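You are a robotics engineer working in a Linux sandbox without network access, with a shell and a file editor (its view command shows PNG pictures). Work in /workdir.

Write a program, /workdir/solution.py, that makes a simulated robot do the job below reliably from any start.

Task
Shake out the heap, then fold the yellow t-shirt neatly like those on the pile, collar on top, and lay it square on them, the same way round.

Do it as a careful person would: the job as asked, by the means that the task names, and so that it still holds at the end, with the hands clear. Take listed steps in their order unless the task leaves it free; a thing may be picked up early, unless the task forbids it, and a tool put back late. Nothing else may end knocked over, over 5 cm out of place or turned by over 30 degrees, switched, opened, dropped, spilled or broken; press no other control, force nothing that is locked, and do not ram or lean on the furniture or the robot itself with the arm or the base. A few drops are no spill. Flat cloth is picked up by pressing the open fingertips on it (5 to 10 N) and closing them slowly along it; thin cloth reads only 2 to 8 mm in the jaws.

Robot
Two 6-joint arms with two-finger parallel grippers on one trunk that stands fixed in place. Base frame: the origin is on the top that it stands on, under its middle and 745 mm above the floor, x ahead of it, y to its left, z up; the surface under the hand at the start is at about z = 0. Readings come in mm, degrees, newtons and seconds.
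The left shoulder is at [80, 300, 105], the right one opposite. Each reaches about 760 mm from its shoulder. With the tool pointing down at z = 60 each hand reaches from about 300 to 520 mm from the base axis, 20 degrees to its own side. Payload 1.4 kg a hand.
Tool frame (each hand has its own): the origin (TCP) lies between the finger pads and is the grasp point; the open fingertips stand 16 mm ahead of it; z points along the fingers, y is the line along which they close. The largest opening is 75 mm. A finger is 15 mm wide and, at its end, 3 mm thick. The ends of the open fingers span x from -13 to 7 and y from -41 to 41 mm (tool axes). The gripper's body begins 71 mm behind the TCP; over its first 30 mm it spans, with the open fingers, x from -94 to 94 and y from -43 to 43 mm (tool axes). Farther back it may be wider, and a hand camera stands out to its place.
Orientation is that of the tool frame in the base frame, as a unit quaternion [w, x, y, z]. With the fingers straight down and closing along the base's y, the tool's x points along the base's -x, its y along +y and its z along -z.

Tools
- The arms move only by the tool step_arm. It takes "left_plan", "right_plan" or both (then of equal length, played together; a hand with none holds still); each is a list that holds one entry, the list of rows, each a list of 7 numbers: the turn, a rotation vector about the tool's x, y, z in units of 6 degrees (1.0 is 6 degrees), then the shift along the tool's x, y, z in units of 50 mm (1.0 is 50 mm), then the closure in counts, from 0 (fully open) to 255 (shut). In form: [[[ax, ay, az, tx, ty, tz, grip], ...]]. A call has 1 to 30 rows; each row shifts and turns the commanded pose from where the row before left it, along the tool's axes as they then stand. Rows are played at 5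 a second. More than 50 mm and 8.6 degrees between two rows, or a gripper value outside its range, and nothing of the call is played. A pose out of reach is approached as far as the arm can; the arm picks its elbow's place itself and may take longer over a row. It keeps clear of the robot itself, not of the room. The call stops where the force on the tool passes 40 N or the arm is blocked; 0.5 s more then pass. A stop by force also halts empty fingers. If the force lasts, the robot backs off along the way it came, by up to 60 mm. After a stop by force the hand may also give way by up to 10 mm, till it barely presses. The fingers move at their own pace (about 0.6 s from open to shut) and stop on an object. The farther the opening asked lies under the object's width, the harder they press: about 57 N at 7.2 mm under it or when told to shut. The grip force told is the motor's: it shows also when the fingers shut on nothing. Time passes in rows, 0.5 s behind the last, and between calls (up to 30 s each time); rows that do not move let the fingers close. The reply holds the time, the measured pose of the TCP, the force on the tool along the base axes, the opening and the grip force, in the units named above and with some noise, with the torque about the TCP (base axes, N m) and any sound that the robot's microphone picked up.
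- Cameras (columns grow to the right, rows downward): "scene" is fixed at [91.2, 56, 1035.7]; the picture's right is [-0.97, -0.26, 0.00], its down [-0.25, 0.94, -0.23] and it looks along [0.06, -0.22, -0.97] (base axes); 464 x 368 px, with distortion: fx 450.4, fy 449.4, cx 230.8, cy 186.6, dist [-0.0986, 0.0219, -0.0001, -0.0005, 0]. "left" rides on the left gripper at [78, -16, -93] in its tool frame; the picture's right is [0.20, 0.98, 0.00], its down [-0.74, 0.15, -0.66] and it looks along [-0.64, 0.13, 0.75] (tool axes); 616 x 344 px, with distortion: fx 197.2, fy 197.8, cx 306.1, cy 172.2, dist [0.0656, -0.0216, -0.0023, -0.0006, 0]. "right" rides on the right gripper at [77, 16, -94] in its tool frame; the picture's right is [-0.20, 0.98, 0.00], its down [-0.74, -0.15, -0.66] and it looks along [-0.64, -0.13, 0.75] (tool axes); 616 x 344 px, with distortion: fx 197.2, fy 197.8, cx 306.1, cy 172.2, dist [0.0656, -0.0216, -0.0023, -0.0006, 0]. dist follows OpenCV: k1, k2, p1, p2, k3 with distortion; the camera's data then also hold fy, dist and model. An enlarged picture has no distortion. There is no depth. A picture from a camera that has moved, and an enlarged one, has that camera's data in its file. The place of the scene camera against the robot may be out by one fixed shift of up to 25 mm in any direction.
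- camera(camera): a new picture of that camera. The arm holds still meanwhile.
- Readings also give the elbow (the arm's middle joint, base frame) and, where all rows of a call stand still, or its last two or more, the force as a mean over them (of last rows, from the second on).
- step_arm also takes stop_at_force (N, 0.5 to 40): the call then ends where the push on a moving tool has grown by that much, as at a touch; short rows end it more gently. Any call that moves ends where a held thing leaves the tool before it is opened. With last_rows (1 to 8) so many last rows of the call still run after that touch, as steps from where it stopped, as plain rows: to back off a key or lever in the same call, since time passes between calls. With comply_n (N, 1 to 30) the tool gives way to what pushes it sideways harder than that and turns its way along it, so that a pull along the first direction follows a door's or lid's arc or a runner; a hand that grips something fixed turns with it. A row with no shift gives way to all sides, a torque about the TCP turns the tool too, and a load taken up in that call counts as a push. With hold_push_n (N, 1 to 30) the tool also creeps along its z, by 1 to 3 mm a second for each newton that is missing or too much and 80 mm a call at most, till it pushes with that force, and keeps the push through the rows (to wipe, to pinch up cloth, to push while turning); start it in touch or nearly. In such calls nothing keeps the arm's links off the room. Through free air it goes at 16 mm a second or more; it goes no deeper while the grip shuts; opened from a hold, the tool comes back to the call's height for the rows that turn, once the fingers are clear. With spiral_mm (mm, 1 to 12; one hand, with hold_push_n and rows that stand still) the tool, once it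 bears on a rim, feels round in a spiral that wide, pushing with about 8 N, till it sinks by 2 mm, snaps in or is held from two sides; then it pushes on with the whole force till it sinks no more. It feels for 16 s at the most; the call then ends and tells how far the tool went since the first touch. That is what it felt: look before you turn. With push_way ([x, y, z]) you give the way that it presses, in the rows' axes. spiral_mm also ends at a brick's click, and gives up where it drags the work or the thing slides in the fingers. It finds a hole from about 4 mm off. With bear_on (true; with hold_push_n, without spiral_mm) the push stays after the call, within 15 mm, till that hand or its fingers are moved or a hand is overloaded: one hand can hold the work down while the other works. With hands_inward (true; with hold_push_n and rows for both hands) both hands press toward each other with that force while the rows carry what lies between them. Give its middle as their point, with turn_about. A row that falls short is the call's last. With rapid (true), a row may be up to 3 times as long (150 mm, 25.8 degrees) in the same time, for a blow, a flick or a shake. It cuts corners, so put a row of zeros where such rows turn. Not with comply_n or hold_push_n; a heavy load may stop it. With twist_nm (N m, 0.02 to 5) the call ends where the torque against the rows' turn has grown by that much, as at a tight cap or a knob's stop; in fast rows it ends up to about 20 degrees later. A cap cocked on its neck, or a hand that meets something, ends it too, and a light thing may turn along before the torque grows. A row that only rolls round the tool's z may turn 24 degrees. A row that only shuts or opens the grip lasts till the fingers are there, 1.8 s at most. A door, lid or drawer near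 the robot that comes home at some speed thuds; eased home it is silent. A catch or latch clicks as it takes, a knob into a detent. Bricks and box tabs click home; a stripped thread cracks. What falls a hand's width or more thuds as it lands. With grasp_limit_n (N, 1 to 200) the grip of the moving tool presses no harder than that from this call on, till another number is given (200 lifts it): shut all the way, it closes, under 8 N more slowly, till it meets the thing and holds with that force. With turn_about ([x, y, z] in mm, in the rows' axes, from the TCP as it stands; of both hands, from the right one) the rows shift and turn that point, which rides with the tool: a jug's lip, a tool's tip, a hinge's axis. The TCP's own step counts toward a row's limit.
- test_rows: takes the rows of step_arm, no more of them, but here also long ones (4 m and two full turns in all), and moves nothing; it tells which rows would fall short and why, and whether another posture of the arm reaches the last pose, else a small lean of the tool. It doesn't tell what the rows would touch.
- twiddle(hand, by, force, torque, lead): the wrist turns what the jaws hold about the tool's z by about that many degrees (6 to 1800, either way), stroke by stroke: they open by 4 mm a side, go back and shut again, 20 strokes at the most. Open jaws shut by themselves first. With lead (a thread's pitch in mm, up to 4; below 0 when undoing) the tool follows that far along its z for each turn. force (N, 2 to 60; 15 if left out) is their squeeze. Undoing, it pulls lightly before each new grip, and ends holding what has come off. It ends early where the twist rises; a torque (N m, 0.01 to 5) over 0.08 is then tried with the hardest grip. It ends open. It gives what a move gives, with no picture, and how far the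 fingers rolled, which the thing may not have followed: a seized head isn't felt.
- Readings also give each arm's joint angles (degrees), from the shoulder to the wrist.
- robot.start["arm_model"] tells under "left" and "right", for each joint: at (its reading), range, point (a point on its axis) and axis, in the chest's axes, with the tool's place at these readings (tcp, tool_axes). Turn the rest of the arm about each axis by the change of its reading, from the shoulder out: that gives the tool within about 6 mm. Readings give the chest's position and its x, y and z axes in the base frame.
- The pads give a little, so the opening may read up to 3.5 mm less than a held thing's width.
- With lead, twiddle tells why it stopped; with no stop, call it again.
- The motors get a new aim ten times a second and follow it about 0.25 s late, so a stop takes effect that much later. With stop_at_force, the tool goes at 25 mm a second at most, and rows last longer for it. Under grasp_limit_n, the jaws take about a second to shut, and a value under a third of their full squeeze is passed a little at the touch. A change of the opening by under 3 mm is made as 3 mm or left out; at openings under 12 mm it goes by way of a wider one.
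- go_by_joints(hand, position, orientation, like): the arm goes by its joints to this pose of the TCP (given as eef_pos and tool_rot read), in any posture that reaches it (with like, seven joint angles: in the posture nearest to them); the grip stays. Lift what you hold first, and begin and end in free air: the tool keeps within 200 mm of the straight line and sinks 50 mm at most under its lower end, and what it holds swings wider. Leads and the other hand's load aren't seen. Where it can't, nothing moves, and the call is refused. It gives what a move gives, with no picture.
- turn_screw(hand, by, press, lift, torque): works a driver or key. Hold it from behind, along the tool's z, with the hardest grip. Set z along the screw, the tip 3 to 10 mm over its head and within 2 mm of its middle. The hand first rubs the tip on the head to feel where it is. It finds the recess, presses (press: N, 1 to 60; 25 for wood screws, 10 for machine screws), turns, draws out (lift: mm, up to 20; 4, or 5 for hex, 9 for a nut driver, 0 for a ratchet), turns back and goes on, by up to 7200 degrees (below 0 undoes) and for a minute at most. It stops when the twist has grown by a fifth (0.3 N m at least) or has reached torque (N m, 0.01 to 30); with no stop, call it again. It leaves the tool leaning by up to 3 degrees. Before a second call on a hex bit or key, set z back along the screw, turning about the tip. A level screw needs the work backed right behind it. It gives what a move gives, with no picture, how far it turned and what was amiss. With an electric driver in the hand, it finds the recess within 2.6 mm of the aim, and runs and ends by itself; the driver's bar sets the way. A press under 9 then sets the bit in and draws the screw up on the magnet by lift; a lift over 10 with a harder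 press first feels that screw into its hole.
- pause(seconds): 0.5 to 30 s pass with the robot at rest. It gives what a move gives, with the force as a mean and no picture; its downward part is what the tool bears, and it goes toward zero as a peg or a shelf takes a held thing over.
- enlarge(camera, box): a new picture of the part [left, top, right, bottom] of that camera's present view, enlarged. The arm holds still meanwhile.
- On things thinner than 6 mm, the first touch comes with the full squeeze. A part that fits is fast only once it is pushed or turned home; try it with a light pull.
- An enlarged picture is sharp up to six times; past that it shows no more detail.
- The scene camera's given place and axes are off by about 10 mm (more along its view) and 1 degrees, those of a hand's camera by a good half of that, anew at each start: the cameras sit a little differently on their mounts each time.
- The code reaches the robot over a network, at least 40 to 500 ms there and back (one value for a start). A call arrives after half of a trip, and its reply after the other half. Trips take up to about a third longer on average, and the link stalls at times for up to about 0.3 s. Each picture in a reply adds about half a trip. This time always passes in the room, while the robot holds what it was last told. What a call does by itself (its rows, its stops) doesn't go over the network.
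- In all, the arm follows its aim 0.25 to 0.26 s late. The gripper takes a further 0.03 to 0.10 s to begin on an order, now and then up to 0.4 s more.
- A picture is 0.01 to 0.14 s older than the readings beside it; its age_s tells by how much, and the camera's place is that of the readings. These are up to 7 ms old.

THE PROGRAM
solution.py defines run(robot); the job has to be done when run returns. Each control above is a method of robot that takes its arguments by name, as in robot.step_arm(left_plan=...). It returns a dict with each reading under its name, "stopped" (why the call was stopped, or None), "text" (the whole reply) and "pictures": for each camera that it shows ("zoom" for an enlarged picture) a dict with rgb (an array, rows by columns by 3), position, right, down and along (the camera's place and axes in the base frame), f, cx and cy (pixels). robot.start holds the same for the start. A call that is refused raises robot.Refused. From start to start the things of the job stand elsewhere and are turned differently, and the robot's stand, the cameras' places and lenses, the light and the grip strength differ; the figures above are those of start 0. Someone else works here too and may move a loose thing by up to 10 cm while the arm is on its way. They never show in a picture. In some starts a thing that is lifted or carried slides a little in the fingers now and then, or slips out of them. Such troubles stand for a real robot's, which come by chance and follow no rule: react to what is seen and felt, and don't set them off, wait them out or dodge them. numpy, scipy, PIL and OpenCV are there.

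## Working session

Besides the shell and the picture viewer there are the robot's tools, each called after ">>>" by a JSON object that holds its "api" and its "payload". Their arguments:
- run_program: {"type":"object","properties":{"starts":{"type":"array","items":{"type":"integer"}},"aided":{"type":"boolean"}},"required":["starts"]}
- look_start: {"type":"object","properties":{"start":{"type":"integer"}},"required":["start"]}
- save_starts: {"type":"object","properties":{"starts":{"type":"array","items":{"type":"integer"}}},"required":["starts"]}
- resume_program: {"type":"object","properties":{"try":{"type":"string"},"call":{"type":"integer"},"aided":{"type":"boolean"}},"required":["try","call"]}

Start 0 reads:
time_s: 0.0
left_eef_pos: [596.5, 298.7, 132.8]
left_tool_rot: [0.25, 0.003, 0.968, -0.001]
left_contact_force: [-0.6, -0.3, 0.5]
left_ft_torque: [0.02, 0.0, 0.01]
left_finger_gap: 75.1
left_grip_force: 0.1
left_joint angles: [0.1, 50.2, 0.0, 32.6, 68.2, 89.9, -0.2]
left_elbow: [283.2, 299.1, 273.8]
right_eef_pos: [398.4, -297.6, 131.1]
right_tool_rot: [0.002, 0.002, 1.0, 0.002]
right_contact_force: [-0.1, 0.2, 0.4]
right_ft_torque: [-0.01, 0.01, 0.01]
right_finger_gap: 75.1
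right_grip_force: 0.0
right_joint angles: [0.2, 24.9, 0.0, 72.7, 82.2, 89.8, 0.4]
right_elbow: [191.0, -298.9, 344.9]
chest position: [-0.1, 0.1, 105.0]
chest axes: [[1.0, 0.0, 0.0], [0.0, 1.0, 0.0], [0.0, 0.0, 1.0]]
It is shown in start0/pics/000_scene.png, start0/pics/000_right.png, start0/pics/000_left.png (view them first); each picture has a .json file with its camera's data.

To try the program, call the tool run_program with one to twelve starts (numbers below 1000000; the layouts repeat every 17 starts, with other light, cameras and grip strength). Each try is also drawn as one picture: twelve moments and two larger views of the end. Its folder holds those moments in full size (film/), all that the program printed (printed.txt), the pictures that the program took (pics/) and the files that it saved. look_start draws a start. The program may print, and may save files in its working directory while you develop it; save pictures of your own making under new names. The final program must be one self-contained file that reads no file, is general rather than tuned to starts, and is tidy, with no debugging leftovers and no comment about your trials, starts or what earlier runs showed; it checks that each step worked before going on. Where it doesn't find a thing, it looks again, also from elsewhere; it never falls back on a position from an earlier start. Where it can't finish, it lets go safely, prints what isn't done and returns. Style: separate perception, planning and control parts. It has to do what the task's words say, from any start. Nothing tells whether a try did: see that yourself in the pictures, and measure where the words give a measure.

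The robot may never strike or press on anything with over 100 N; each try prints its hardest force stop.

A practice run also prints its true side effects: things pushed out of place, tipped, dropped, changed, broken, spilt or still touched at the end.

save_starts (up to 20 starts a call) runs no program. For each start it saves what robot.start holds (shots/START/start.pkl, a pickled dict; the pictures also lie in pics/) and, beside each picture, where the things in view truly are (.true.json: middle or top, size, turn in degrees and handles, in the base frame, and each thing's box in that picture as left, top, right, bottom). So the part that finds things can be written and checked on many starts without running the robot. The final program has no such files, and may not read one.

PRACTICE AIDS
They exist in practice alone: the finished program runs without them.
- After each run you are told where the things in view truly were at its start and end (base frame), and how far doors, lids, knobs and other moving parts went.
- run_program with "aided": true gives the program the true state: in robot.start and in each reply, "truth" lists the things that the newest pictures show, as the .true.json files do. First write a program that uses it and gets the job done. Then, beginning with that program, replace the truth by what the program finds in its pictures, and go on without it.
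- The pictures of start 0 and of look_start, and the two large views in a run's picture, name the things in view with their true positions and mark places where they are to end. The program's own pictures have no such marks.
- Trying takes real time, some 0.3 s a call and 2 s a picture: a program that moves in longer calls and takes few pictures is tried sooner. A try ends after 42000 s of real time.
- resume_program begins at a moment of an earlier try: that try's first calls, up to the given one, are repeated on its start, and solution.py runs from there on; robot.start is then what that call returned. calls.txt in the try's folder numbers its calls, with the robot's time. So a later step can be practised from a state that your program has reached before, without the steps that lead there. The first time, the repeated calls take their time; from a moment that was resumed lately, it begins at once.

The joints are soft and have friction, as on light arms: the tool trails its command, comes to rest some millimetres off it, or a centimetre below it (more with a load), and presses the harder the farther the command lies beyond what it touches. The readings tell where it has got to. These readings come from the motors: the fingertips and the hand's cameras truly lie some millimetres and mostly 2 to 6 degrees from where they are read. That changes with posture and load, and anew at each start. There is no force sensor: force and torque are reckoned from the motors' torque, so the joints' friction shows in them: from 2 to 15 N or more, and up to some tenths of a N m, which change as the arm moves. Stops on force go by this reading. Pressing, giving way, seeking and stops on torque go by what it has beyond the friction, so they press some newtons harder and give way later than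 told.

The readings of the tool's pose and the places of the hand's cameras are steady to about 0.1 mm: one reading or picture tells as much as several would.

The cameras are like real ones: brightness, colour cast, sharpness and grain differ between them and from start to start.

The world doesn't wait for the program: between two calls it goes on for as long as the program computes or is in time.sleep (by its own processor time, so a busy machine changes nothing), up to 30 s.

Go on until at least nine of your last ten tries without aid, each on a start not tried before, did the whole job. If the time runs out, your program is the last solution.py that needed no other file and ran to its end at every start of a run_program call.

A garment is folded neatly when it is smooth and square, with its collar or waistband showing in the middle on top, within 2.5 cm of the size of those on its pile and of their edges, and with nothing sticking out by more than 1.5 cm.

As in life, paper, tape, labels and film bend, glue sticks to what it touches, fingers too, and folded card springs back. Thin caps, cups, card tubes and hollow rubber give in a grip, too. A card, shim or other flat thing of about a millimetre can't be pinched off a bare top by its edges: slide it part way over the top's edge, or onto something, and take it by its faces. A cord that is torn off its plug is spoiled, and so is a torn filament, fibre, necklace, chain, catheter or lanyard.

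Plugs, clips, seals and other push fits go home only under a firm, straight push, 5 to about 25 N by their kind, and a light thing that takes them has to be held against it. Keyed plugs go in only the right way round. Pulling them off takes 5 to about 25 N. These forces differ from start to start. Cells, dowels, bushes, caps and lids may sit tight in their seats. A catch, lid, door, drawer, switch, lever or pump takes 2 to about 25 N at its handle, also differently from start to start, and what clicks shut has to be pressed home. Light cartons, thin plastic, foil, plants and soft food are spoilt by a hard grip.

```bash
cd /workdir; ls -laR . | head -50; nproc; free -g; python3 -V; cat start0/pics/*.json
```

```text
.:
total 16
drwxr-xr-x  4 agent agent 4096 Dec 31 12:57 .
drwxr-xr-x 22 root  root  4096 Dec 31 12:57 ..
drwxr-xr-x  2 agent agent 4096 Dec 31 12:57 pics
drwxr-xr-x  3 agent agent 4096 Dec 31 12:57 start0

./pics:
total 8
drwxr-xr-x 2 agent agent 4096 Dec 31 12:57 .
drwxr-xr-x 4 agent agent 4096 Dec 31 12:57 ..

./start0:
total 12
drwxr-xr-x 3 agent agent 4096 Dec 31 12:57 .
drwxr-xr-x 4 agent agent 4096 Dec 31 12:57 ..
drwxr-xr-x 2 agent agent 4096 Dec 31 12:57 pics

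./start0/pics:
total 744
drwxr-xr-x 2 agent agent   4096 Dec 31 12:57 .
drwxr-xr-x 3 agent agent   4096 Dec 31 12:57 ..
-rw-r--r-- 1 agent agent    275 Jan  1  1970 000_left.json
-rw-r--r-- 1 agent agent 285004 Jan  1  1970 000_left.png
-rw-r--r-- 1 agent agent    276 Jan  1  1970 000_right.json
-rw-r--r-- 1 agent agent 223184 Jan  1  1970 000_right.png
-rw-r--r-- 1 agent agent    275 Jan  1  1970 000_scene.json
-rw-r--r-- 1 agent agent 226552 Jan  1  1970 000_scene.png
2
               total        used        free      shared  buff/cache   available
Mem:               3           0           3           0           0           3
Swap:              0           0           0
Python 3.13.15
{"position": [483.4, 283.0, 177.0], "right": [-0.1741, 0.9797, -0.0992], "down": [0.3287, 0.1528, 0.932], "along": [0.9282, 0.1297, -0.3487], "f": 197.2, "cx": 306.1, "cy": 172.2, "fy": 197.8, "dist": [0.0656, -0.0216, -0.0023, -0.0006, 0], "model": "radial", "age_s": 0.114}{"position": [322.2, -281.9, 225.5], "right": [0.2041, 0.9789, 0.0043], "down": [0.7373, -0.1566, 0.6572], "along": [0.644, -0.1309, -0.7537], "f": 197.2, "cx": 306.1, "cy": 172.2, "fy": 197.8, "dist": [0.0656, -0.0216, -0.0023, -0.0006, 0], "model": "radial", "age_s": 0.127}{"position": [91.2, 56.0, 1035.7], "right": [-0.9657, -0.2596, 0.0], "down": [-0.2527, 0.9404, -0.2275], "along": [0.0591, -0.2197, -0.9738], "f": 450.4, "cx": 230.8, "cy": 186.6, "fy": 449.4, "dist": [-0.0986, 0.0219, -0.0001, -0.0005, 0], "model": "radial", "age_s": 0.119}
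```

View /workdir/start0/pics/000_scene.png

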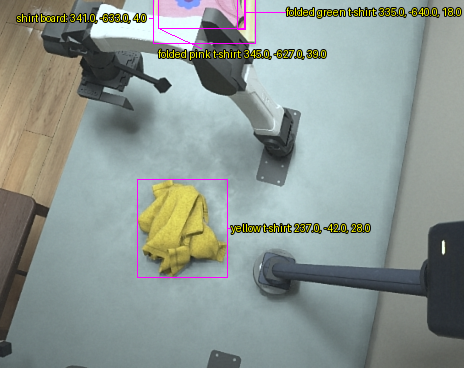

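View /workdir/start0/pics/000_right.png

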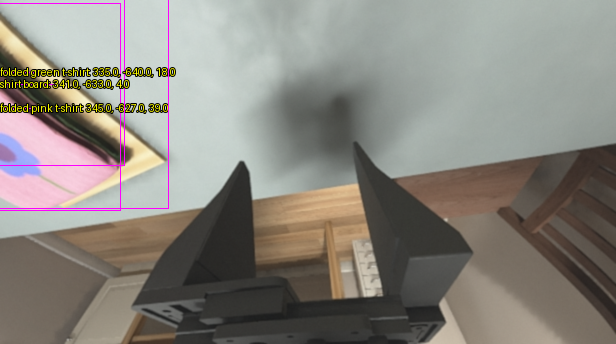

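View /workdir/start0/pics/000_left.png

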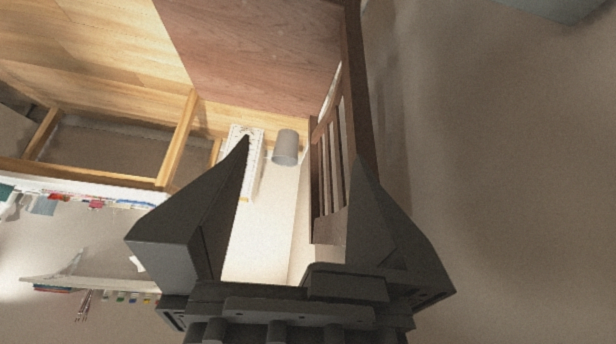

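>>> {"api": "save_starts", "payload": {"starts": [0,1,2,3,4,5,6,7,8,9,10,11,12,13,14,15,16]}}

```text
shots/0: start.pkl, pics/000_scene.true.json, pics/000_right.true.json, pics/000_left.true.json
shots/1: start.pkl, pics/000_scene.true.json, pics/000_right.true.json, pics/000_left.true.json
shots/2: start.pkl, pics/000_scene.true.json, pics/000_right.true.json, pics/000_left.true.json
shots/3: start.pkl, pics/000_scene.true.json, pics/000_right.true.json, pics/000_left.true.json
shots/4: start.pkl, pics/000_scene.true.json, pics/000_right.true.json, pics/000_left.true.json
shots/5: start.pkl, pics/000_scene.true.json, pics/000_right.true.json, pics/000_left.true.json
shots/6: start.pkl, pics/000_scene.true.json, pics/000_right.true.json, pics/000_left.true.json
shots/7: start.pkl, pics/000_scene.true.json, pics/000_right.true.json, pics/000_left.true.json
shots/8: start.pkl, pics/000_scene.true.json, pics/000_right.true.json, pics/000_left.true.json
shots/9: start.pkl, pics/000_scene.true.json, pics/000_right.true.json, pics/000_left.true.json
shots/10: start.pkl, pics/000_scene.true.json, pics/000_right.true.json, pics/000_left.true.json
shots/11: start.pkl, pics/000_scene.true.json, pics/000_right.true.json, pics/000_left.true.json
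shots/12: start.pkl, pics/000_scene.true.json, pics/000_right.true.json, pics/000_left.true.json
shots/13: start.pkl, pics/000_scene.true.json, pics/000_right.true.json, pics/000_left.true.json
shots/14: start.pkl, pics/000_scene.true.json, pics/000_right.true.json, pics/000_left.true.json
shots/15: start.pkl, pics/000_scene.true.json, pics/000_right.true.json, pics/000_left.true.json
shots/16: start.pkl, pics/000_scene.true.json, pics/000_right.true.json, pics/000_left.true.json
```

```bash
cd /workdir; ls -R shots | head -30; cat shots/0/pics/*.true.json
```

```text
shots:
0
1
10
11
12
13
14
15
16
2
3
4
5
6
7
8
9

shots/0:
pics
start.pkl

shots/0/pics:
000_left.json
000_left.png
000_left.true.json
000_right.json
000_right.png
000_right.true.json
{"time_s": 0.0, "things": [{"name": "yellow t-shirt", "centre": [237.0, -42.0, 28.0], "corners": [[326.0, -123.0, 13.0], [255.0, 68.0, 11.0], [121.0, 9.0, 8.0], [230.0, -142.0, 38.0]], "top_z": 73.0, "own_corners": [[299.0, -62.0, 2.0], [273.0, 26.0, 2.0], [243.0, 54.0, 1.0], [279.0, -126.0, 1.0]], "lies_open": 0.21, "neck": [137.0, -19.0, 2.0]}, {"name": "folded pink t-shirt", "centre": [345.0, -627.0, 39.0], "size": [189.0, 229.0, 21.0], "yaw": 105.0, "tilt": 0, "foot_top_z": [29.0, 50.0]}, {"name": "folded green t-shirt", "centre": [335.0, -640.0, 18.0], "size": [189.0, 229.0, 21.0], "yaw": 102.0, "tilt": 0, "foot_top_z": [6.0, 30.0]}, {"name": "shirt board", "centre": [341.0, -633.0, 4.0], "size": [220.0, 270.0, 8.0], "yaw": 103.0, "tilt": 0, "foot_top_z": [0.0, 8.0]}]}{"time_s": 0.0, "things": [{"name": "yellow t-shirt", "centre": [237.0, -42.0, 28.0], "corners": [[326.0, -123.0, 13.0], [255.0, 68.0, 11.0], [121.0, 9.0, 8.0], [230.0, -142.0, 38.0]], "top_z": 73.0, "own_corners": [[299.0, -62.0, 2.0], [273.0, 26.0, 2.0],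 [243.0, 54.0, 1.0], [279.0, -126.0, 1.0]], "lies_open": 0.21, "neck": [137.0, -19.0, 2.0]}, {"name": "folded pink t-shirt", "centre": [345.0, -627.0, 39.0], "size": [189.0, 229.0, 21.0], "yaw": 105.0, "tilt": 0, "foot_top_z": [29.0, 50.0], "box": [-53, 3, 120, 210]}, {"name": "folded green t-shirt", "centre": [335.0, -640.0, 18.0], "size": [189.0, 229.0, 21.0], "yaw": 102.0, "tilt": 0, "foot_top_z": [6.0, 30.0], "box": [-55, -25, 124, 165]}, {"name": "shirt board", "centre": [341.0, -633.0, 4.0], "size": [220.0, 270.0, 8.0], "yaw": 103.0, "tilt": 0, "foot_top_z": [0.0, 8.0], "box": [-53, -55, 168, 208]}]}{"time_s": 0.0, "things": [{"name": "yellow t-shirt", "centre": [237.0, -42.0, 28.0], "corners": [[326.0, -123.0, 13.0], [255.0, 68.0, 11.0], [121.0, 9.0, 8.0], [230.0, -142.0, 38.0]], "top_z": 73.0, "own_corners": [[299.0, -62.0, 2.0], [273.0, 26.0, 2.0], [243.0, 54.0, 1.0], [279.0, -126.0, 1.0]], "lies_open": 0.21, "neck": [137.0, -19.0, 2.0], "box": [137, 179, 227, 277]}, {"name": "folded pink t-shirt", "centre": [345.0, -627.0, 39.0], "size": [189.0, 229.0, 21.0], "yaw": 105.0, "tilt": 0, "foot_top_z": [29.0, 50.0], "box": [158, -6, 244, 28]}, {"name": "folded green t-shirt", "centre": [335.0, -640.0, 18.0], "size": [189.0, 229.0, 21.0], "yaw": 102.0, "tilt": 0, "foot_top_z": [6.0, 30.0], "box": [237, -6, 245, 29]}, {"name": "shirt board", "centre": [341.0, -633.0, 4.0], "size": [220.0, 270.0, 8.0], "yaw": 103.0, "tilt": 0, "foot_top_z": [0.0, 8.0], "box": [153, -6, 255, 43]}]}
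```

```bash
cd /workdir; mkdir -p tmp; cat > tmp/m.py <<'E'
import pickle,json,numpy as np,cv2
ims=[]
for s in range(17):
    d=pickle.load(open(f'shots/{s}/start.pkl','rb'))
    if s==0:
        for k,v in d.items():
            if k!='pictures': print(k,':',v)
        print({k:(v if k!='rgb' else v.shape) for k,v in d['pictures']['scene'].items()})
    p=d['pictures']['scene']
    th={}
    for c in ['scene','left','right']:
        for t in json.load(open(f'shots/{s}/pics/000_{c}.true.json'))['things']: th[t['name']]=t
    print(s,p['position'],p['along'],p['right'],p['f'],p['rgb'].shape,d['left_eef_pos'],d['right_eef_pos'])
    for n,t in th.items(): print('    ',n,t['centre'],t.get('size'),t.get('yaw'),t.get('lies_open'))
    im=cv2.resize(p['rgb'][:,:,::-1].copy(),(464,368)); cv2.putText(im,str(s),(5,25),0,0.9,(0,0,255),2)
    ims.append(im)
ims.append(ims[0]*0)
cv2.imwrite('tmp/a.png',np.vstack([np.hstack(ims[i*3:i*3+3]) for i in range(3)]))
cv2.imwrite('tmp/b.png',np.vstack([np.hstack(ims[9+i*3:9+i*3+3]) for i in range(3)]))
E
python3 tmp/m.py; pip list 2>/dev/null; which gcc g++ cc clang; lscpu | head -30
```

```text
stopped : None
text : time_s: 0.0
left_eef_pos: [596.5, 298.7, 132.8]
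left_tool_rot: [0.25, 0.003, 0.968, -0.001]
left_contact_force: [-0.6, -0.3, 0.5]
left_ft_torque: [0.02, 0.0, 0.01]
left_finger_gap: 75.1
left_grip_force: 0.1
left_joint angles: [0.1, 50.2, 0.0, 32.6, 68.2, 89.9, -0.2]
left_elbow: [283.2, 299.1, 273.8]
right_eef_pos: [398.4, -297.6, 131.1]
right_tool_rot: [0.002, 0.002, 1.0, 0.002]
right_contact_force: [-0.1, 0.2, 0.4]
right_ft_torque: [-0.01, 0.01, 0.01]
right_finger_gap: 75.1
right_grip_force: 0.0
right_joint angles: [0.2, 24.9, 0.0, 72.7, 82.2, 89.8, 0.4]
right_elbow: [191.0, -298.9, 344.9]
chest position: [-0.1, 0.1, 105.0]
chest axes: [[1.0, 0.0, 0.0], [0.0, 1.0, 0.0], [0.0, 0.0, 1.0]]
time_s : 0.0
left_eef_pos : [596.5, 298.7, 132.8]
left_tool_rot : [0.25, 0.003, 0.968, -0.001]
left_contact_force : [-0.6, -0.3, 0.5]
left_ft_torque : [0.02, 0.0, 0.01]
left_finger_gap : 75.1
left_grip_force : 0.1
left_joint angles : [0.1, 50.2, 0.0, 32.6, 68.2, 89.9, -0.2]
left_elbow : [283.2, 299.1, 273.8]
right_eef_pos : [398.4, -297.6, 131.1]
right_tool_rot : [0.002, 0.002, 1.0, 0.002]
right_contact_force : [-0.1, 0.2, 0.4]
right_ft_torque : [-0.01, 0.01, 0.01]
right_finger_gap : 75.1
right_grip_force : 0.0
right_joint angles : [0.2, 24.9, 0.0, 72.7, 82.2, 89.8, 0.4]
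right_elbow : [191.0, -298.9, 344.9]
chest position : [-0.1, 0.1, 105.0]
chest axes : [[1.0, 0.0, 0.0], [0.0, 1.0, 0.0], [0.0, 0.0, 1.0]]
arm_model : {'left': {'at': [0.12, 50.21, 0.0, 32.56, 68.21, 89.87, -0.16], 'range': [[-148.0, 173.0], [-88.0, 118.0], [0.0, 0.0], [2.0, 175.0], [-88.0, 88.0], [2.0, 178.0], [-118.0, 118.0]], 'point': [[60.0, 300.0, -40.9], [80.0, 299.9, 0.0], [80.0, 299.9, 0.0], [282.9, 299.5, 169.0], [518.4, 299.0, 259.3], [588.8, 298.9, 213.8], [571.4, 298.8, 163.8]], 'axis': [[0.0, 0.0, -1.0], [0.0021, 1.0, 0.0], [0.0, 0.0, 0.0], [0.0021, 1.0, 0.0], [0.0021, 1.0, 0.0], [0.8745, -0.0019, 0.4851], [-0.4851, 0.0033, 0.8745]], 'slides': [False, False, False, False, False, False, False], 'tcp': [596.5, 298.6, 27.9], 'tool_axes': [[-0.8744, 0.0047, -0.4851], [0.0057, 1.0, -0.0006], [0.4851, -0.0033, -0.8745]]}, 'right': {'at': [0.25, 24.87, 0.0, 72.75, 82.22, 89.77, 0.44], 'range': [[-148.0, 173.0], [-88.0, 118.0], [0.0, 0.0], [2.0, 175.0], [-88.0, 88.0], [2.0, 178.0], [-118.0, 118.0]], 'point': [[60.0, -300.0, -40.9], [80.0, -299.9, 0.0], [80.0, -299.9, 0.0], [191.0, -299.4, 239.6], [441.8, -298.3, 266.5], [481.5, -298.2, 192.7], [442.1, -298.2, 157.2]], 'axis': [[0.0, 0.0, 1.0], [-0.0043, 1.0, 0.0], [0.0, 0.0, 0.0], [-0.0043, 1.0, 0.0], [-0.0043, 1.0, 0.0], [-1.0, -0.0043, -0.0028], [0.0028, 0.0041, -1.0]], 'slides': [False, False, False, False, False, False, False], 'tcp': [398.5, -297.5, 26.1], 'tool_axes': [[-1.0, 0.0034, -0.0027], [0.0034, 1.0, 0.0041], [0.0028, 0.0041, -1.0]]}}
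{'position': array([  91.2,   56. , 1035.7]), 'right': array([-0.9657, -0.2596,  0.    ]), 'down': array([-0.2527,  0.9404, -0.2275]), 'along': array([ 0.0591, -0.2197, -0.9738]), 'f': 450.4, 'cx': 230.8, 'cy': 186.6, 'fy': 449.4, 'dist': array([-0.0986,  0.0219, -0.0001, -0.0005,  0.    ]), 'model': 'radial', 'age_s': 0.119, 'rgb': (368, 464, 3)}
0 [  91.2   56.  1035.7] [ 0.0591 -0.2197 -0.9738] [-0.9657 -0.2596  0.    ] 450.4 (368, 464, 3) [596.5, 298.7, 132.8] [398.4, -297.6, 131.1]
     yellow t-shirt [237.0, -42.0, 28.0] None None 0.21
     folded pink t-shirt [345.0, -627.0, 39.0] [189.0, 229.0, 21.0] 105.0 None
     folded green t-shirt [335.0, -640.0, 18.0] [189.0, 229.0, 21.0] 102.0 None
     shirt board [341.0, -633.0, 4.0] [220.0, 270.0, 8.0] 103.0 None
1 [-15.3  65.5 973.4] [ 0.3108 -0.0337 -0.9499] [-0.1079 -0.9942  0.    ] 450.4 (368, 464, 3) [597.5, 300.0, 133.5] [398.8, -297.5, 131.1]
     yellow t-shirt [217.0, -106.0, 28.0] None None 0.21
     folded pink t-shirt [385.0, -597.0, 39.0] [189.0, 229.0, 21.0] 109.0 None
     folded green t-shirt [376.0, -607.0, 18.0] [189.0, 229.0, 21.0] 106.0 None
     shirt board [382.0, -603.0, 4.0] [220.0, 270.0, 8.0] 108.0 None
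2 [ 179.1 -302.4  997.4] [ 0.0332  0.4345 -0.9   ] [ 0.9971 -0.0762  0.    ] 450.4 (368, 464, 3) [594.0, 299.9, 128.0] [397.8, -297.5, 130.8]
     yellow t-shirt [227.0, -41.0, 28.0] None None 0.21
     folded pink t-shirt [316.0, -535.0, 39.0] [189.0, 229.0, 21.0] 67.0 None
     folded green t-shirt [307.0, -540.0, 18.0] [189.0, 229.0, 21.0] 65.0 None
     shirt board [310.0, -538.0, 4.0] [220.0, 270.0, 8.0] 66.0 None
3 [ 281.4   -6.7 1004.7] [-0.1197  0.1213 -0.9854] [0.7116 0.7026 0.    ] 450.4 (368, 464, 3) [398.5, 296.9, 133.0] [579.8, -171.3, 131.7]
     yellow t-shirt [270.0, 39.0, 28.0] None None 0.2
     folded pink t-shirt [94.0, 536.0, 39.0] [189.0, 229.0, 21.0] -92.0 None
     folded green t-shirt [104.0, 537.0, 18.0] [189.0, 229.0, 21.0] -95.0 None
     shirt board [100.0, 540.0, 4.0] [220.0, 270.0, 8.0] -93.0 None
4 [187.6 -91.  990. ] [-0.0459  0.2322 -0.9716] [0.981 0.194 0.   ] 450.4 (368, 464, 3) [396.6, 297.3, 136.9] [581.3, -171.2, 132.2]
     yellow t-shirt [233.0, 14.0, 28.0] None None 0.21
     folded pink t-shirt [76.0, 579.0, 39.0] [189.0, 229.0, 21.0] -92.0 None
     folded green t-shirt [86.0, 580.0, 18.0] [189.0, 229.0, 21.0] -95.0 None
     shirt board [81.0, 583.0, 4.0] [220.0, 270.0, 8.0] -93.0 None
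5 [261.9  69.1 984.6] [ 0.0284 -0.0493 -0.9984] [-0.8662 -0.4997  0.    ] 367.0 (368, 464, 3) [398.6, 299.7, 131.7] [399.3, -297.5, 131.1]
     yellow t-shirt [187.0, 80.0, 28.0] None None 0.21
     folded pink t-shirt [309.0, -489.0, 39.0] [189.0, 229.0, 21.0] 89.0 None
     folded green t-shirt [299.0, -491.0, 18.0] [189.0, 229.0, 21.0] 86.0 None
     shirt board [303.0, -493.0, 4.0] [220.0, 270.0, 8.0] 88.0 None
6 [ 445.4  100.  1004.3] [-0.1418 -0.2257 -0.9638] [-0.8468  0.5319  0.    ] 450.4 (368, 464, 3) [398.7, 296.9, 126.9] [593.8, -300.0, 126.8]
     yellow t-shirt [320.0, 35.0, 28.0] None None 0.2
     folded pink t-shirt [183.0, 564.0, 39.0] [189.0, 229.0, 21.0] -59.0 None
     folded green t-shirt [188.0, 569.0, 18.0] [189.0, 229.0, 21.0] -61.0 None
     shirt board [185.0, 571.0, 4.0] [220.0, 270.0, 8.0] -60.0 None
7 [ 393.7 -145.8 1001.9] [-0.1751  0.2839 -0.9427] [0.8512 0.5249 0.    ] 450.4 (368, 464, 3) [399.2, 297.5, 111.3] [596.8, -299.1, 132.0]
     yellow t-shirt [325.0, 90.0, 28.0] None None 0.21
     folded pink t-shirt [172.0, 663.0, 39.0] [189.0, 229.0, 21.0] -69.0 None
     folded green t-shirt [181.0, 672.0, 18.0] [189.0, 229.0, 21.0] -72.0 None
     shirt board [175.0, 670.0, 4.0] [220.0, 270.0, 8.0] -70.0 None
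8 [448.9 207.9 999.7] [-0.2591 -0.3305 -0.9076] [-0.7869  0.617   0.    ] 450.4 (368, 464, 3) [596.0, 298.6, 133.8] [398.2, -297.5, 131.0]
     yellow t-shirt [252.0, 7.0, 28.0] None None 0.21
     folded pink t-shirt [380.0, -575.0, 39.0] [189.0, 229.0, 21.0] 116.0 None
     folded green t-shirt [373.0, -581.0, 18.0] [189.0, 229.0, 21.0] 113.0 None
     shirt board [377.0, -582.0, 4.0] [220.0, 270.0, 8.0] 114.0 None
9 [  71.6 -144.6  957.3] [ 0.2129  0.1119 -0.9707] [ 0.4655 -0.8851  0.    ] 450.6 (368, 464, 3) [398.5, 297.6, 118.2] [581.5, -170.1, 132.8]
     yellow t-shirt [258.0, 33.0, 28.0] None None 0.21
10 [ 361.4   90.4 1029. ] [-0.21    0.0625 -0.9757] [0.2853 0.9584 0.    ] 450.4 (368, 464, 3) [399.6, 297.2, 114.2] [596.3, -299.6, 132.1]
     yellow t-shirt [233.0, 32.0, 28.0] None None 0.2
     folded pink t-shirt [96.0, 604.0, 39.0] [189.0, 229.0, 21.0] -92.0 None
     folded green t-shirt [106.0, 605.0, 18.0] [189.0, 229.0, 21.0] -94.0 None
     shirt board [101.0, 608.0, 4.0] [220.0, 270.0, 8.0] -93.0 None
11 [  66.8   85.9 1030.7] [ 0.0833 -0.2327 -0.969 ] [-0.9415 -0.3369  0.    ] 450.4 (368, 464, 3) [597.1, 298.6, 133.3] [399.1, -297.2, 131.1]
     yellow t-shirt [179.0, -80.0, 28.0] None None 0.2
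     folded pink t-shirt [346.0, -551.0, 39.0] [189.0, 229.0, 21.0] 90.0 None
     folded green t-shirt [336.0, -553.0, 18.0] [189.0, 229.0, 21.0] 87.0 None
     shirt board [340.0, -555.0, 4.0] [220.0, 270.0, 8.0] 88.0 None
12 [127.2  63.  957.8] [ 0.1524 -0.1391 -0.9785] [-0.6741 -0.7386  0.    ] 405.7 (368, 464, 3) [388.8, 219.4, 117.1] [400.0, -297.4, 130.6]
     yellow t-shirt [169.0, 35.0, 28.0] None None 0.2
     folded pink t-shirt [333.0, -559.0, 39.0] [189.0, 229.0, 21.0] 84.0 None
     folded green t-shirt [323.0, -557.0, 18.0] [189.0, 229.0, 21.0] 81.0 None
     shirt board [327.0, -563.0, 4.0] [220.0, 270.0, 8.0] 83.0 None
13 [ 218.3 -127.8 1029.7] [-0.0519 -0.0137 -0.9986] [-0.2548  0.967   0.    ] 450.4 (368, 464, 3) [597.4, 298.1, 120.4] [397.2, -297.9, 131.4]
     yellow t-shirt [180.0, -20.0, 28.0] None None 0.2
     folded pink t-shirt [403.0, -598.0, 39.0] [189.0, 229.0, 21.0] 60.0 None
     folded green t-shirt [395.0, -601.0, 18.0] [189.0, 229.0, 21.0] 58.0 None
     shirt board [396.0, -599.0, 4.0] [220.0, 270.0, 8.0] 59.0 None
14 [231.8 -89.  990.4] [-0.083   0.2088 -0.9744] [0.9293 0.3693 0.    ] 450.4 (368, 464, 3) [398.3, 297.3, 136.5] [577.6, -170.6, 129.8]
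     yellow t-shirt [235.0, 43.0, 28.0] None None 0.2
     folded pink t-shirt [68.0, 576.0, 39.0] [189.0, 229.0, 21.0] -90.0 None
     folded green t-shirt [78.0, 579.0, 18.0] [189.0, 229.0, 21.0] -93.0 None
15 [149.9 105.5 966.2] [ 0.1811 -0.0647 -0.9813] [-0.3362 -0.9418  0.    ] 401.4 (368, 464, 3) [399.1, 297.6, 132.1] [397.9, -297.3, 131.0]
     yellow t-shirt [225.0, 96.0, 28.0] None None 0.21
     folded pink t-shirt [394.0, -455.0, 39.0] [189.0, 229.0, 21.0] 105.0 None
     folded green t-shirt [384.0, -467.0, 18.0] [189.0, 229.0, 21.0] 102.0 None
     shirt board [390.0, -460.0, 4.0] [220.0, 270.0, 8.0] 104.0 None
16 [552.7 136.  974.8] [-0.2602 -0.2916 -0.9205] [-0.7462  0.6657  0.    ] 450.4 (368, 464, 3) [398.1, 297.4, 137.0] [594.1, -299.8, 128.9]
     yellow t-shirt [342.0, 52.0, 28.0] None None 0.2
     folded green t-shirt [159.0, 575.0, 18.0] [189.0, 229.0, 21.0] -98.0 None
     shirt board [154.0, 582.0, 4.0] [220.0, 270.0, 8.0] -97.0 Nonewhich: no gcc in (/usr/local/sbin:/usr/local/bin:/usr/sbin:/usr/bin:/sbin:/bin)
which: no g++ in (/usr/local/sbin:/usr/local/bin:/usr/sbin:/usr/bin:/sbin:/bin)
which: no cc in (/usr/local/sbin:/usr/local/bin:/usr/sbin:/usr/bin:/sbin:/bin)
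which: no clang in (/usr/local/sbin:/usr/local/bin:/usr/sbin:/usr/bin:/sbin:/bin)
bash: lscpu: command not found
```

View /workdir/tmp/a.png

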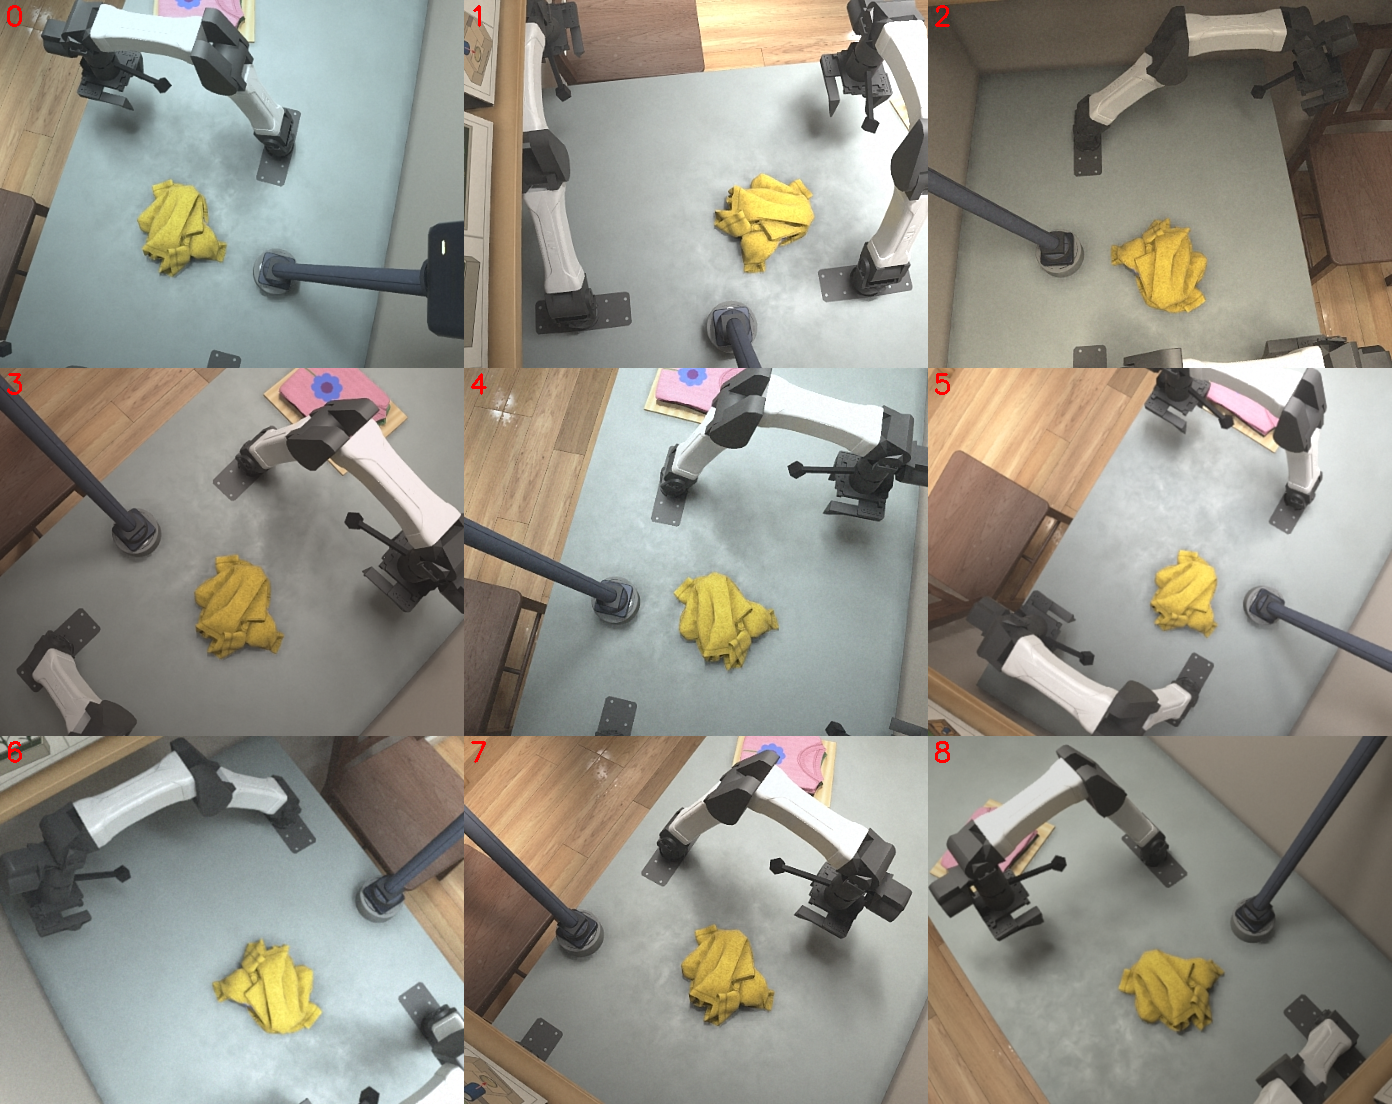

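View /workdir/tmp/b.png

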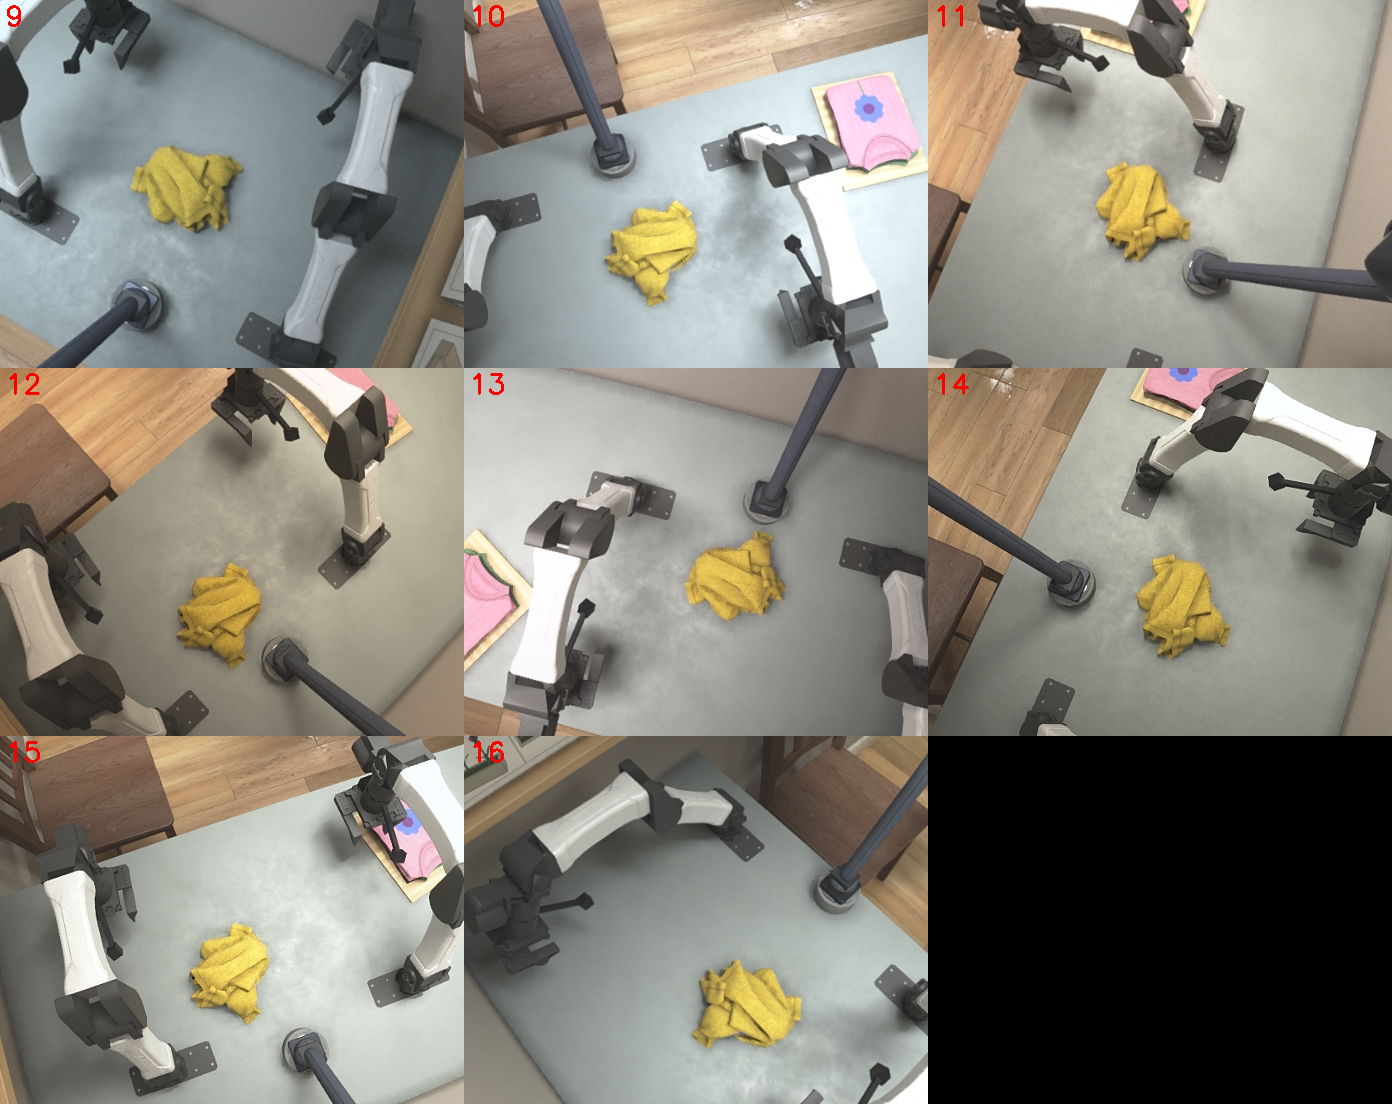

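```bash
cd /workdir; cat > tmp/geo.py <<'E'
import pickle,json,numpy as np,cv2
def proj(p,P):
    d=np.asarray(P,float)-p['position']
    z=d@p['along']; z=np.where(z>1,z,np.nan); x=d@p['right']/z; y=d@p['down']/z
    k=p.get('dist',np.zeros(5)); r2=x*x+y*y
    s=1+k[0]*r2+k[1]*r2*r2+k[4]*r2**3
    s=np.where(r2<3.2,s,np.nan)
    xd=x*s+2*k[2]*x*y+k[3]*(r2+2*x*x); yd=y*s+k[2]*(r2+2*y*y)+2*k[3]*x*y
    return np.nan_to_num(np.stack([xd*p['f']+p['cx'],yd*p.get('fy',p['f'])+p['cy']],-1),nan=-1000)
def top(p,x0,x1,y0,y1,res,z=0):
    xs=np.arange(x1,x0,-res); ys=np.arange(y1,y0,-res)
    X,Y=np.meshgrid(xs,ys,indexing='ij')
    uv=proj(p,np.stack([X,Y,X*0+z],-1)).astype(np.float32)
    return cv2.remap(np.ascontiguousarray(p['rgb'][:,:,::-1]),uv[...,0],uv[...,1],cv2.INTER_CUBIC)
E
cat > tmp/m.py <<'E'
from geo import *
ims=[]
for s in range(17):
    d=pickle.load(open(f'shots/{s}/start.pkl','rb'))
    t=json.load(open(f'shots/{s}/pics/000_scene.true.json'))['things'][0]
    c=np.array(t['centre']); n=np.array(t['neck'])-c; a=np.arctan2(n[1],n[0])
    R=np.array([[np.cos(a),np.sin(a),0],[-np.sin(a),np.cos(a),0],[0,0,1]])
    print(s,round(np.degrees(a)),(R@n).round(),[(R@(np.array(q)-c)).round().tolist() for q in t['own_corners']])
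    im=top(d['pictures']['scene'],-400,900,-900,900,5)
    for x in range(-400,900,200): cv2.line(im,(0,(900-x)//5),(360,(900-x)//5),(0,0,255) if x==0 else (255,0,0),1)
    for y in range(-800,900,400): cv2.line(im,((900-y)//5,0),((900-y)//5,300),(0,0,255) if y==0 else (255,0,0),1)
    cv2.putText(im,str(s),(5,25),0,0.9,(0,0,255),2)
    ims.append(im)
while len(ims)<20: ims.append(ims[0]*0)
cv2.imwrite('tmp/a.png',np.vstack([np.hstack(ims[i*4:i*4+4]) for i in range(5)]))
E
python3 tmp/m.py; python3 -c "
import importlib.metadata as m
print([(d.name,d.version) for d in m.distributions()])"; df -h /workdir
```

```text
0 167 [103.   0. -26.] [[-65.0, 6.0, -26.0], [-20.0, -74.0, -26.0], [16.0, -95.0, -27.0], [-60.0, 72.0, -27.0]]
1 160 [102.  -0. -26.] [[-66.0, 5.0, -26.0], [-20.0, -75.0, -26.0], [16.0, -95.0, -27.0], [-60.0, 72.0, -27.0]]
2 164 [103.   0. -26.] [[-65.0, 5.0, -26.0], [-19.0, -75.0, -26.0], [17.0, -95.0, -27.0], [-60.0, 71.0, -27.0]]
3 6 [103.  -0. -26.] [[-65.0, 5.0, -26.0], [-19.0, -75.0, -26.0], [16.0, -95.0, -27.0], [-60.0, 72.0, -27.0]]
4 12 [102.   0. -26.] [[-65.0, 4.0, -26.0], [-19.0, -76.0, -26.0], [17.0, -96.0, -27.0], [-60.0, 71.0, -27.0]]
5 157 [102.  -0. -26.] [[-65.0, 5.0, -26.0], [-19.0, -75.0, -26.0], [17.0, -95.0, -27.0], [-60.0, 71.0, -27.0]]
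6 -29 [102.   0. -26.] [[-66.0, 4.0, -26.0], [-19.0, -75.0, -26.0], [16.0, -96.0, -27.0], [-60.0, 71.0, -27.0]]
7 2 [102.  -0. -26.] [[-65.0, 4.0, -26.0], [-19.0, -75.0, -26.0], [17.0, -96.0, -27.0], [-60.0, 70.0, -27.0]]
8 170 [103.   0. -26.] [[-66.0, 5.0, -26.0], [-19.0, -76.0, -26.0], [16.0, -96.0, -27.0], [-60.0, 71.0, -27.0]]
9 -31 [102.   0. -26.] [[-66.0, 6.0, -26.0], [-20.0, -74.0, -26.0], [16.0, -95.0, -27.0], [-59.0, 73.0, -27.0]]
10 -11 [102.   0. -26.] [[-65.0, 4.0, -26.0], [-20.0, -75.0, -26.0], [16.0, -96.0, -27.0], [-60.0, 72.0, -27.0]]
11 178 [102.   0. -26.] [[-65.0, 5.0, -26.0], [-20.0, -74.0, -26.0], [15.0, -94.0, -27.0], [-60.0, 73.0, -27.0]]
12 157 [102.  -0. -26.] [[-65.0, 5.0, -26.0], [-19.0, -75.0, -26.0], [16.0, -96.0, -27.0], [-60.0, 71.0, -27.0]]
13 163 [102.   0. -26.] [[-65.0, 5.0, -26.0], [-21.0, -75.0, -26.0], [15.0, -96.0, -27.0], [-60.0, 72.0, -27.0]]
14 -10 [102.  -0. -26.] [[-66.0, 4.0, -26.0], [-20.0, -75.0, -26.0], [16.0, -96.0, -27.0], [-61.0, 71.0, -27.0]]
15 -173 [103.   0. -26.] [[-65.0, 5.0, -26.0], [-19.0, -75.0, -26.0], [16.0, -96.0, -27.0], [-60.0, 72.0, -27.0]]
16 -5 [101.   0. -26.] [[-66.0, 5.0, -26.0], [-20.0, -75.0, -26.0], [16.0, -95.0, -27.0], [-60.0, 71.0, -27.0]]
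[('opencv-python-headless', '4.12.0.88'), ('PyOpenGL', '3.1.10'), ('scipy', '1.16.1'), ('pillow', '12.3.0'), ('fsspec', '2024.12.0'), ('numpy', '2.3.5'), ('absl-py', '2.2.2'), ('glfw', '2.10.0'), ('mujoco', '3.10.0'), ('etils', '1.12.0'), ('typing_extensions', '4.15.0'), ('importlib_resources', '6.4.4'), ('zipp', '3.21.0')]
Filesystem      Size  Used Avail Use% Mounted on
/dev/vda        252G  1.4G   80G   2% /
```

View /workdir/tmp/a.png

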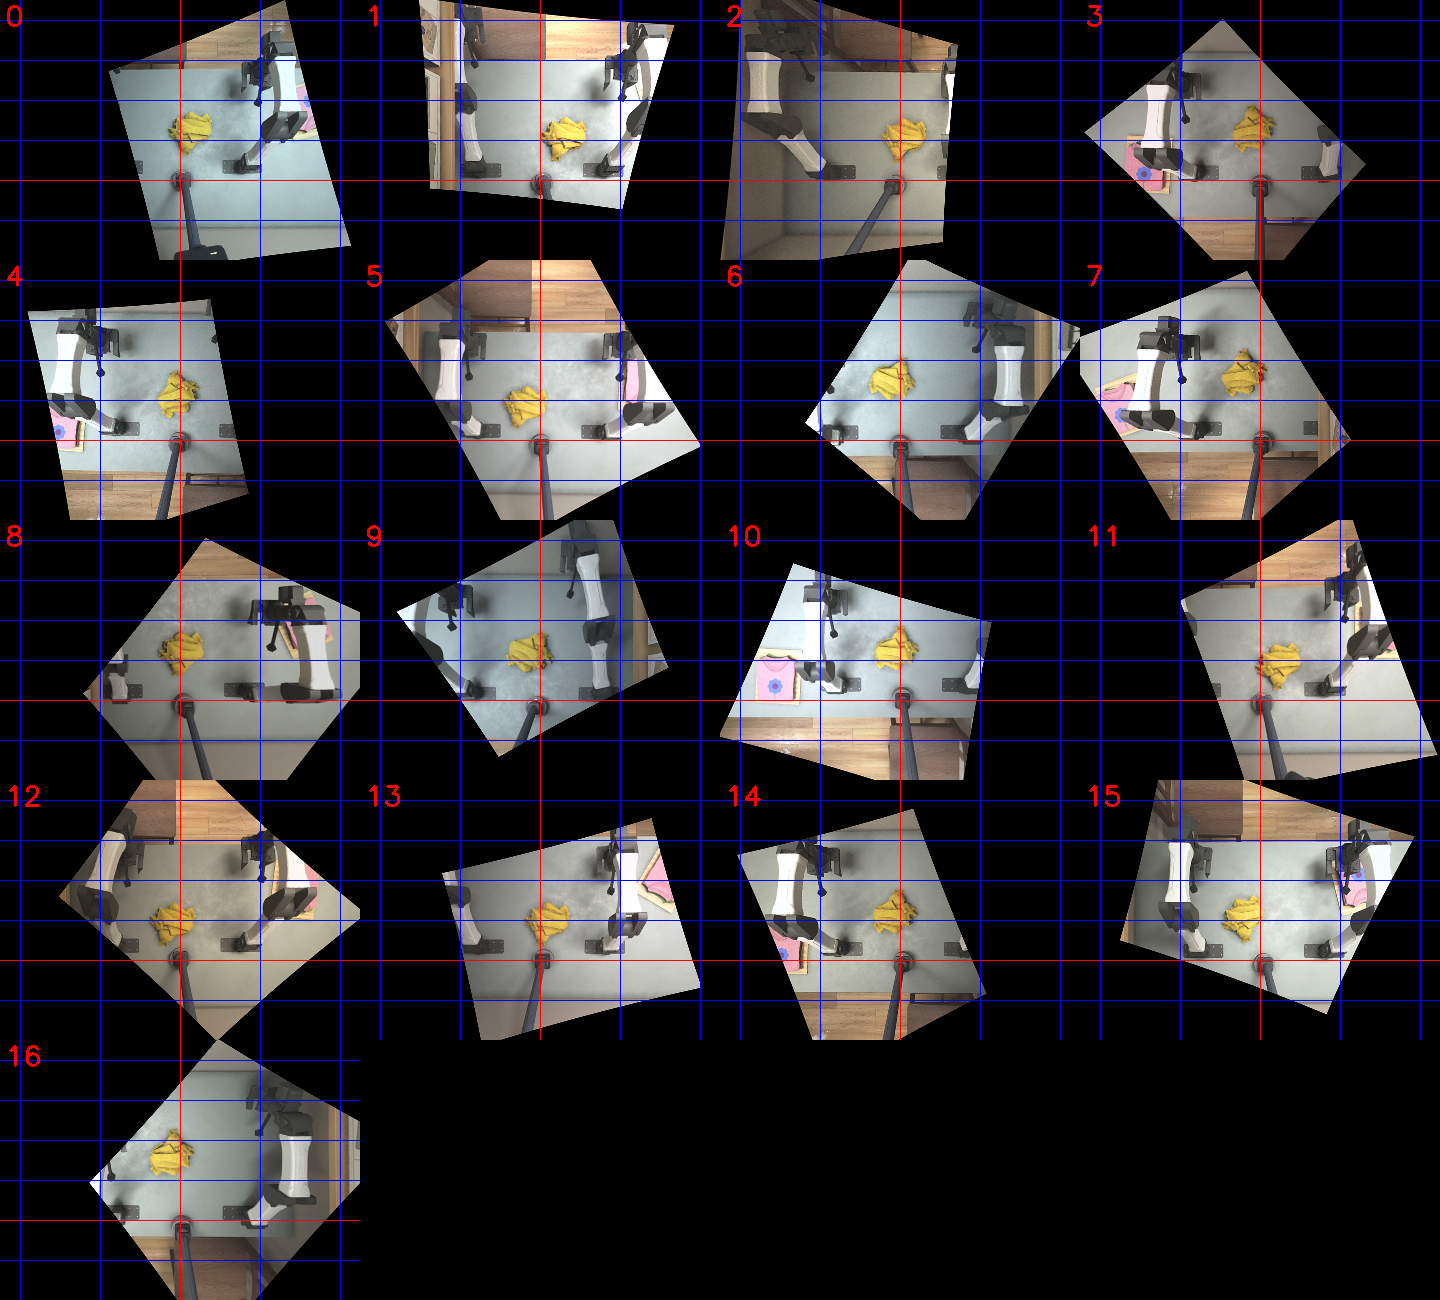

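>>> {"api": "look_start", "payload": {"start": 10}}

```text
time_s: 0.0
left_eef_pos: [399.6, 297.2, 114.2]
left_tool_rot: [0.003, -0.001, 1.0, -0.003]
left_contact_force: [0.9, -0.5, -0.2]
left_ft_torque: [-0.05, -0.01, -0.03]
left_finger_gap: 75.1
left_grip_force: 0.1
left_joint angles: [0.2, 24.5, 0.0, 77.1, 78.0, 89.6, 0.4]
left_elbow: [190.0, 298.9, 344.9]
right_eef_pos: [596.3, -299.6, 132.1]
right_tool_rot: [0.25, 0.003, 0.968, -0.002]
right_contact_force: [-0.6, 0.3, -0.6]
right_ft_torque: [-0.02, 0.01, 0.0]
right_finger_gap: 75.1
right_grip_force: 0.0
right_joint angles: [0.1, 50.2, 0.0, 32.8, 68.1, 90.4, 0.3]
right_elbow: [283.0, -298.9, 273.9]
chest position: [0.0, -0.1, 105.0]
chest axes: [[1.0, 0.0, 0.0], [0.0, 1.0, 0.0], [0.0, 0.0, 1.0]]
pictures: runs/002_start10/pics/000_scene.png, runs/002_start10/pics/000_right.png, runs/002_start10/pics/000_left.png
```

View /workdir/runs/002_start10/pics/000_scene.png

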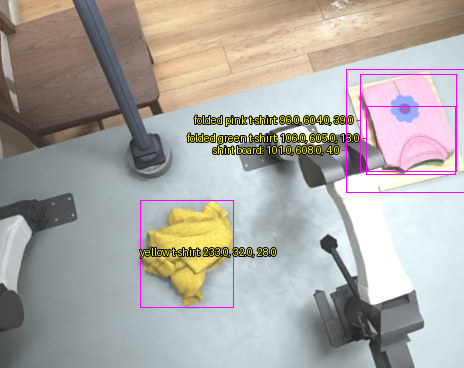

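```bash
cd /workdir; python3 -c "
import cv2,numpy as np
a=cv2.imread('runs/002_start10/pics/000_scene.png');b=cv2.imread('shots/10/pics/000_scene.png')
f=lambda i:cv2.resize(i[190:320,125:255],None,fx=5,fy=5,interpolation=cv2.INTER_CUBIC)
cv2.imwrite('tmp/a.png',np.hstack([f(a),f(b)]))"; ls -R runs | head -20
```

```text
runs:
002_start10

runs/002_start10:
pics

runs/002_start10/pics:
000_left.json
000_left.png
000_right.json
000_right.png
000_scene.json
000_scene.png
```

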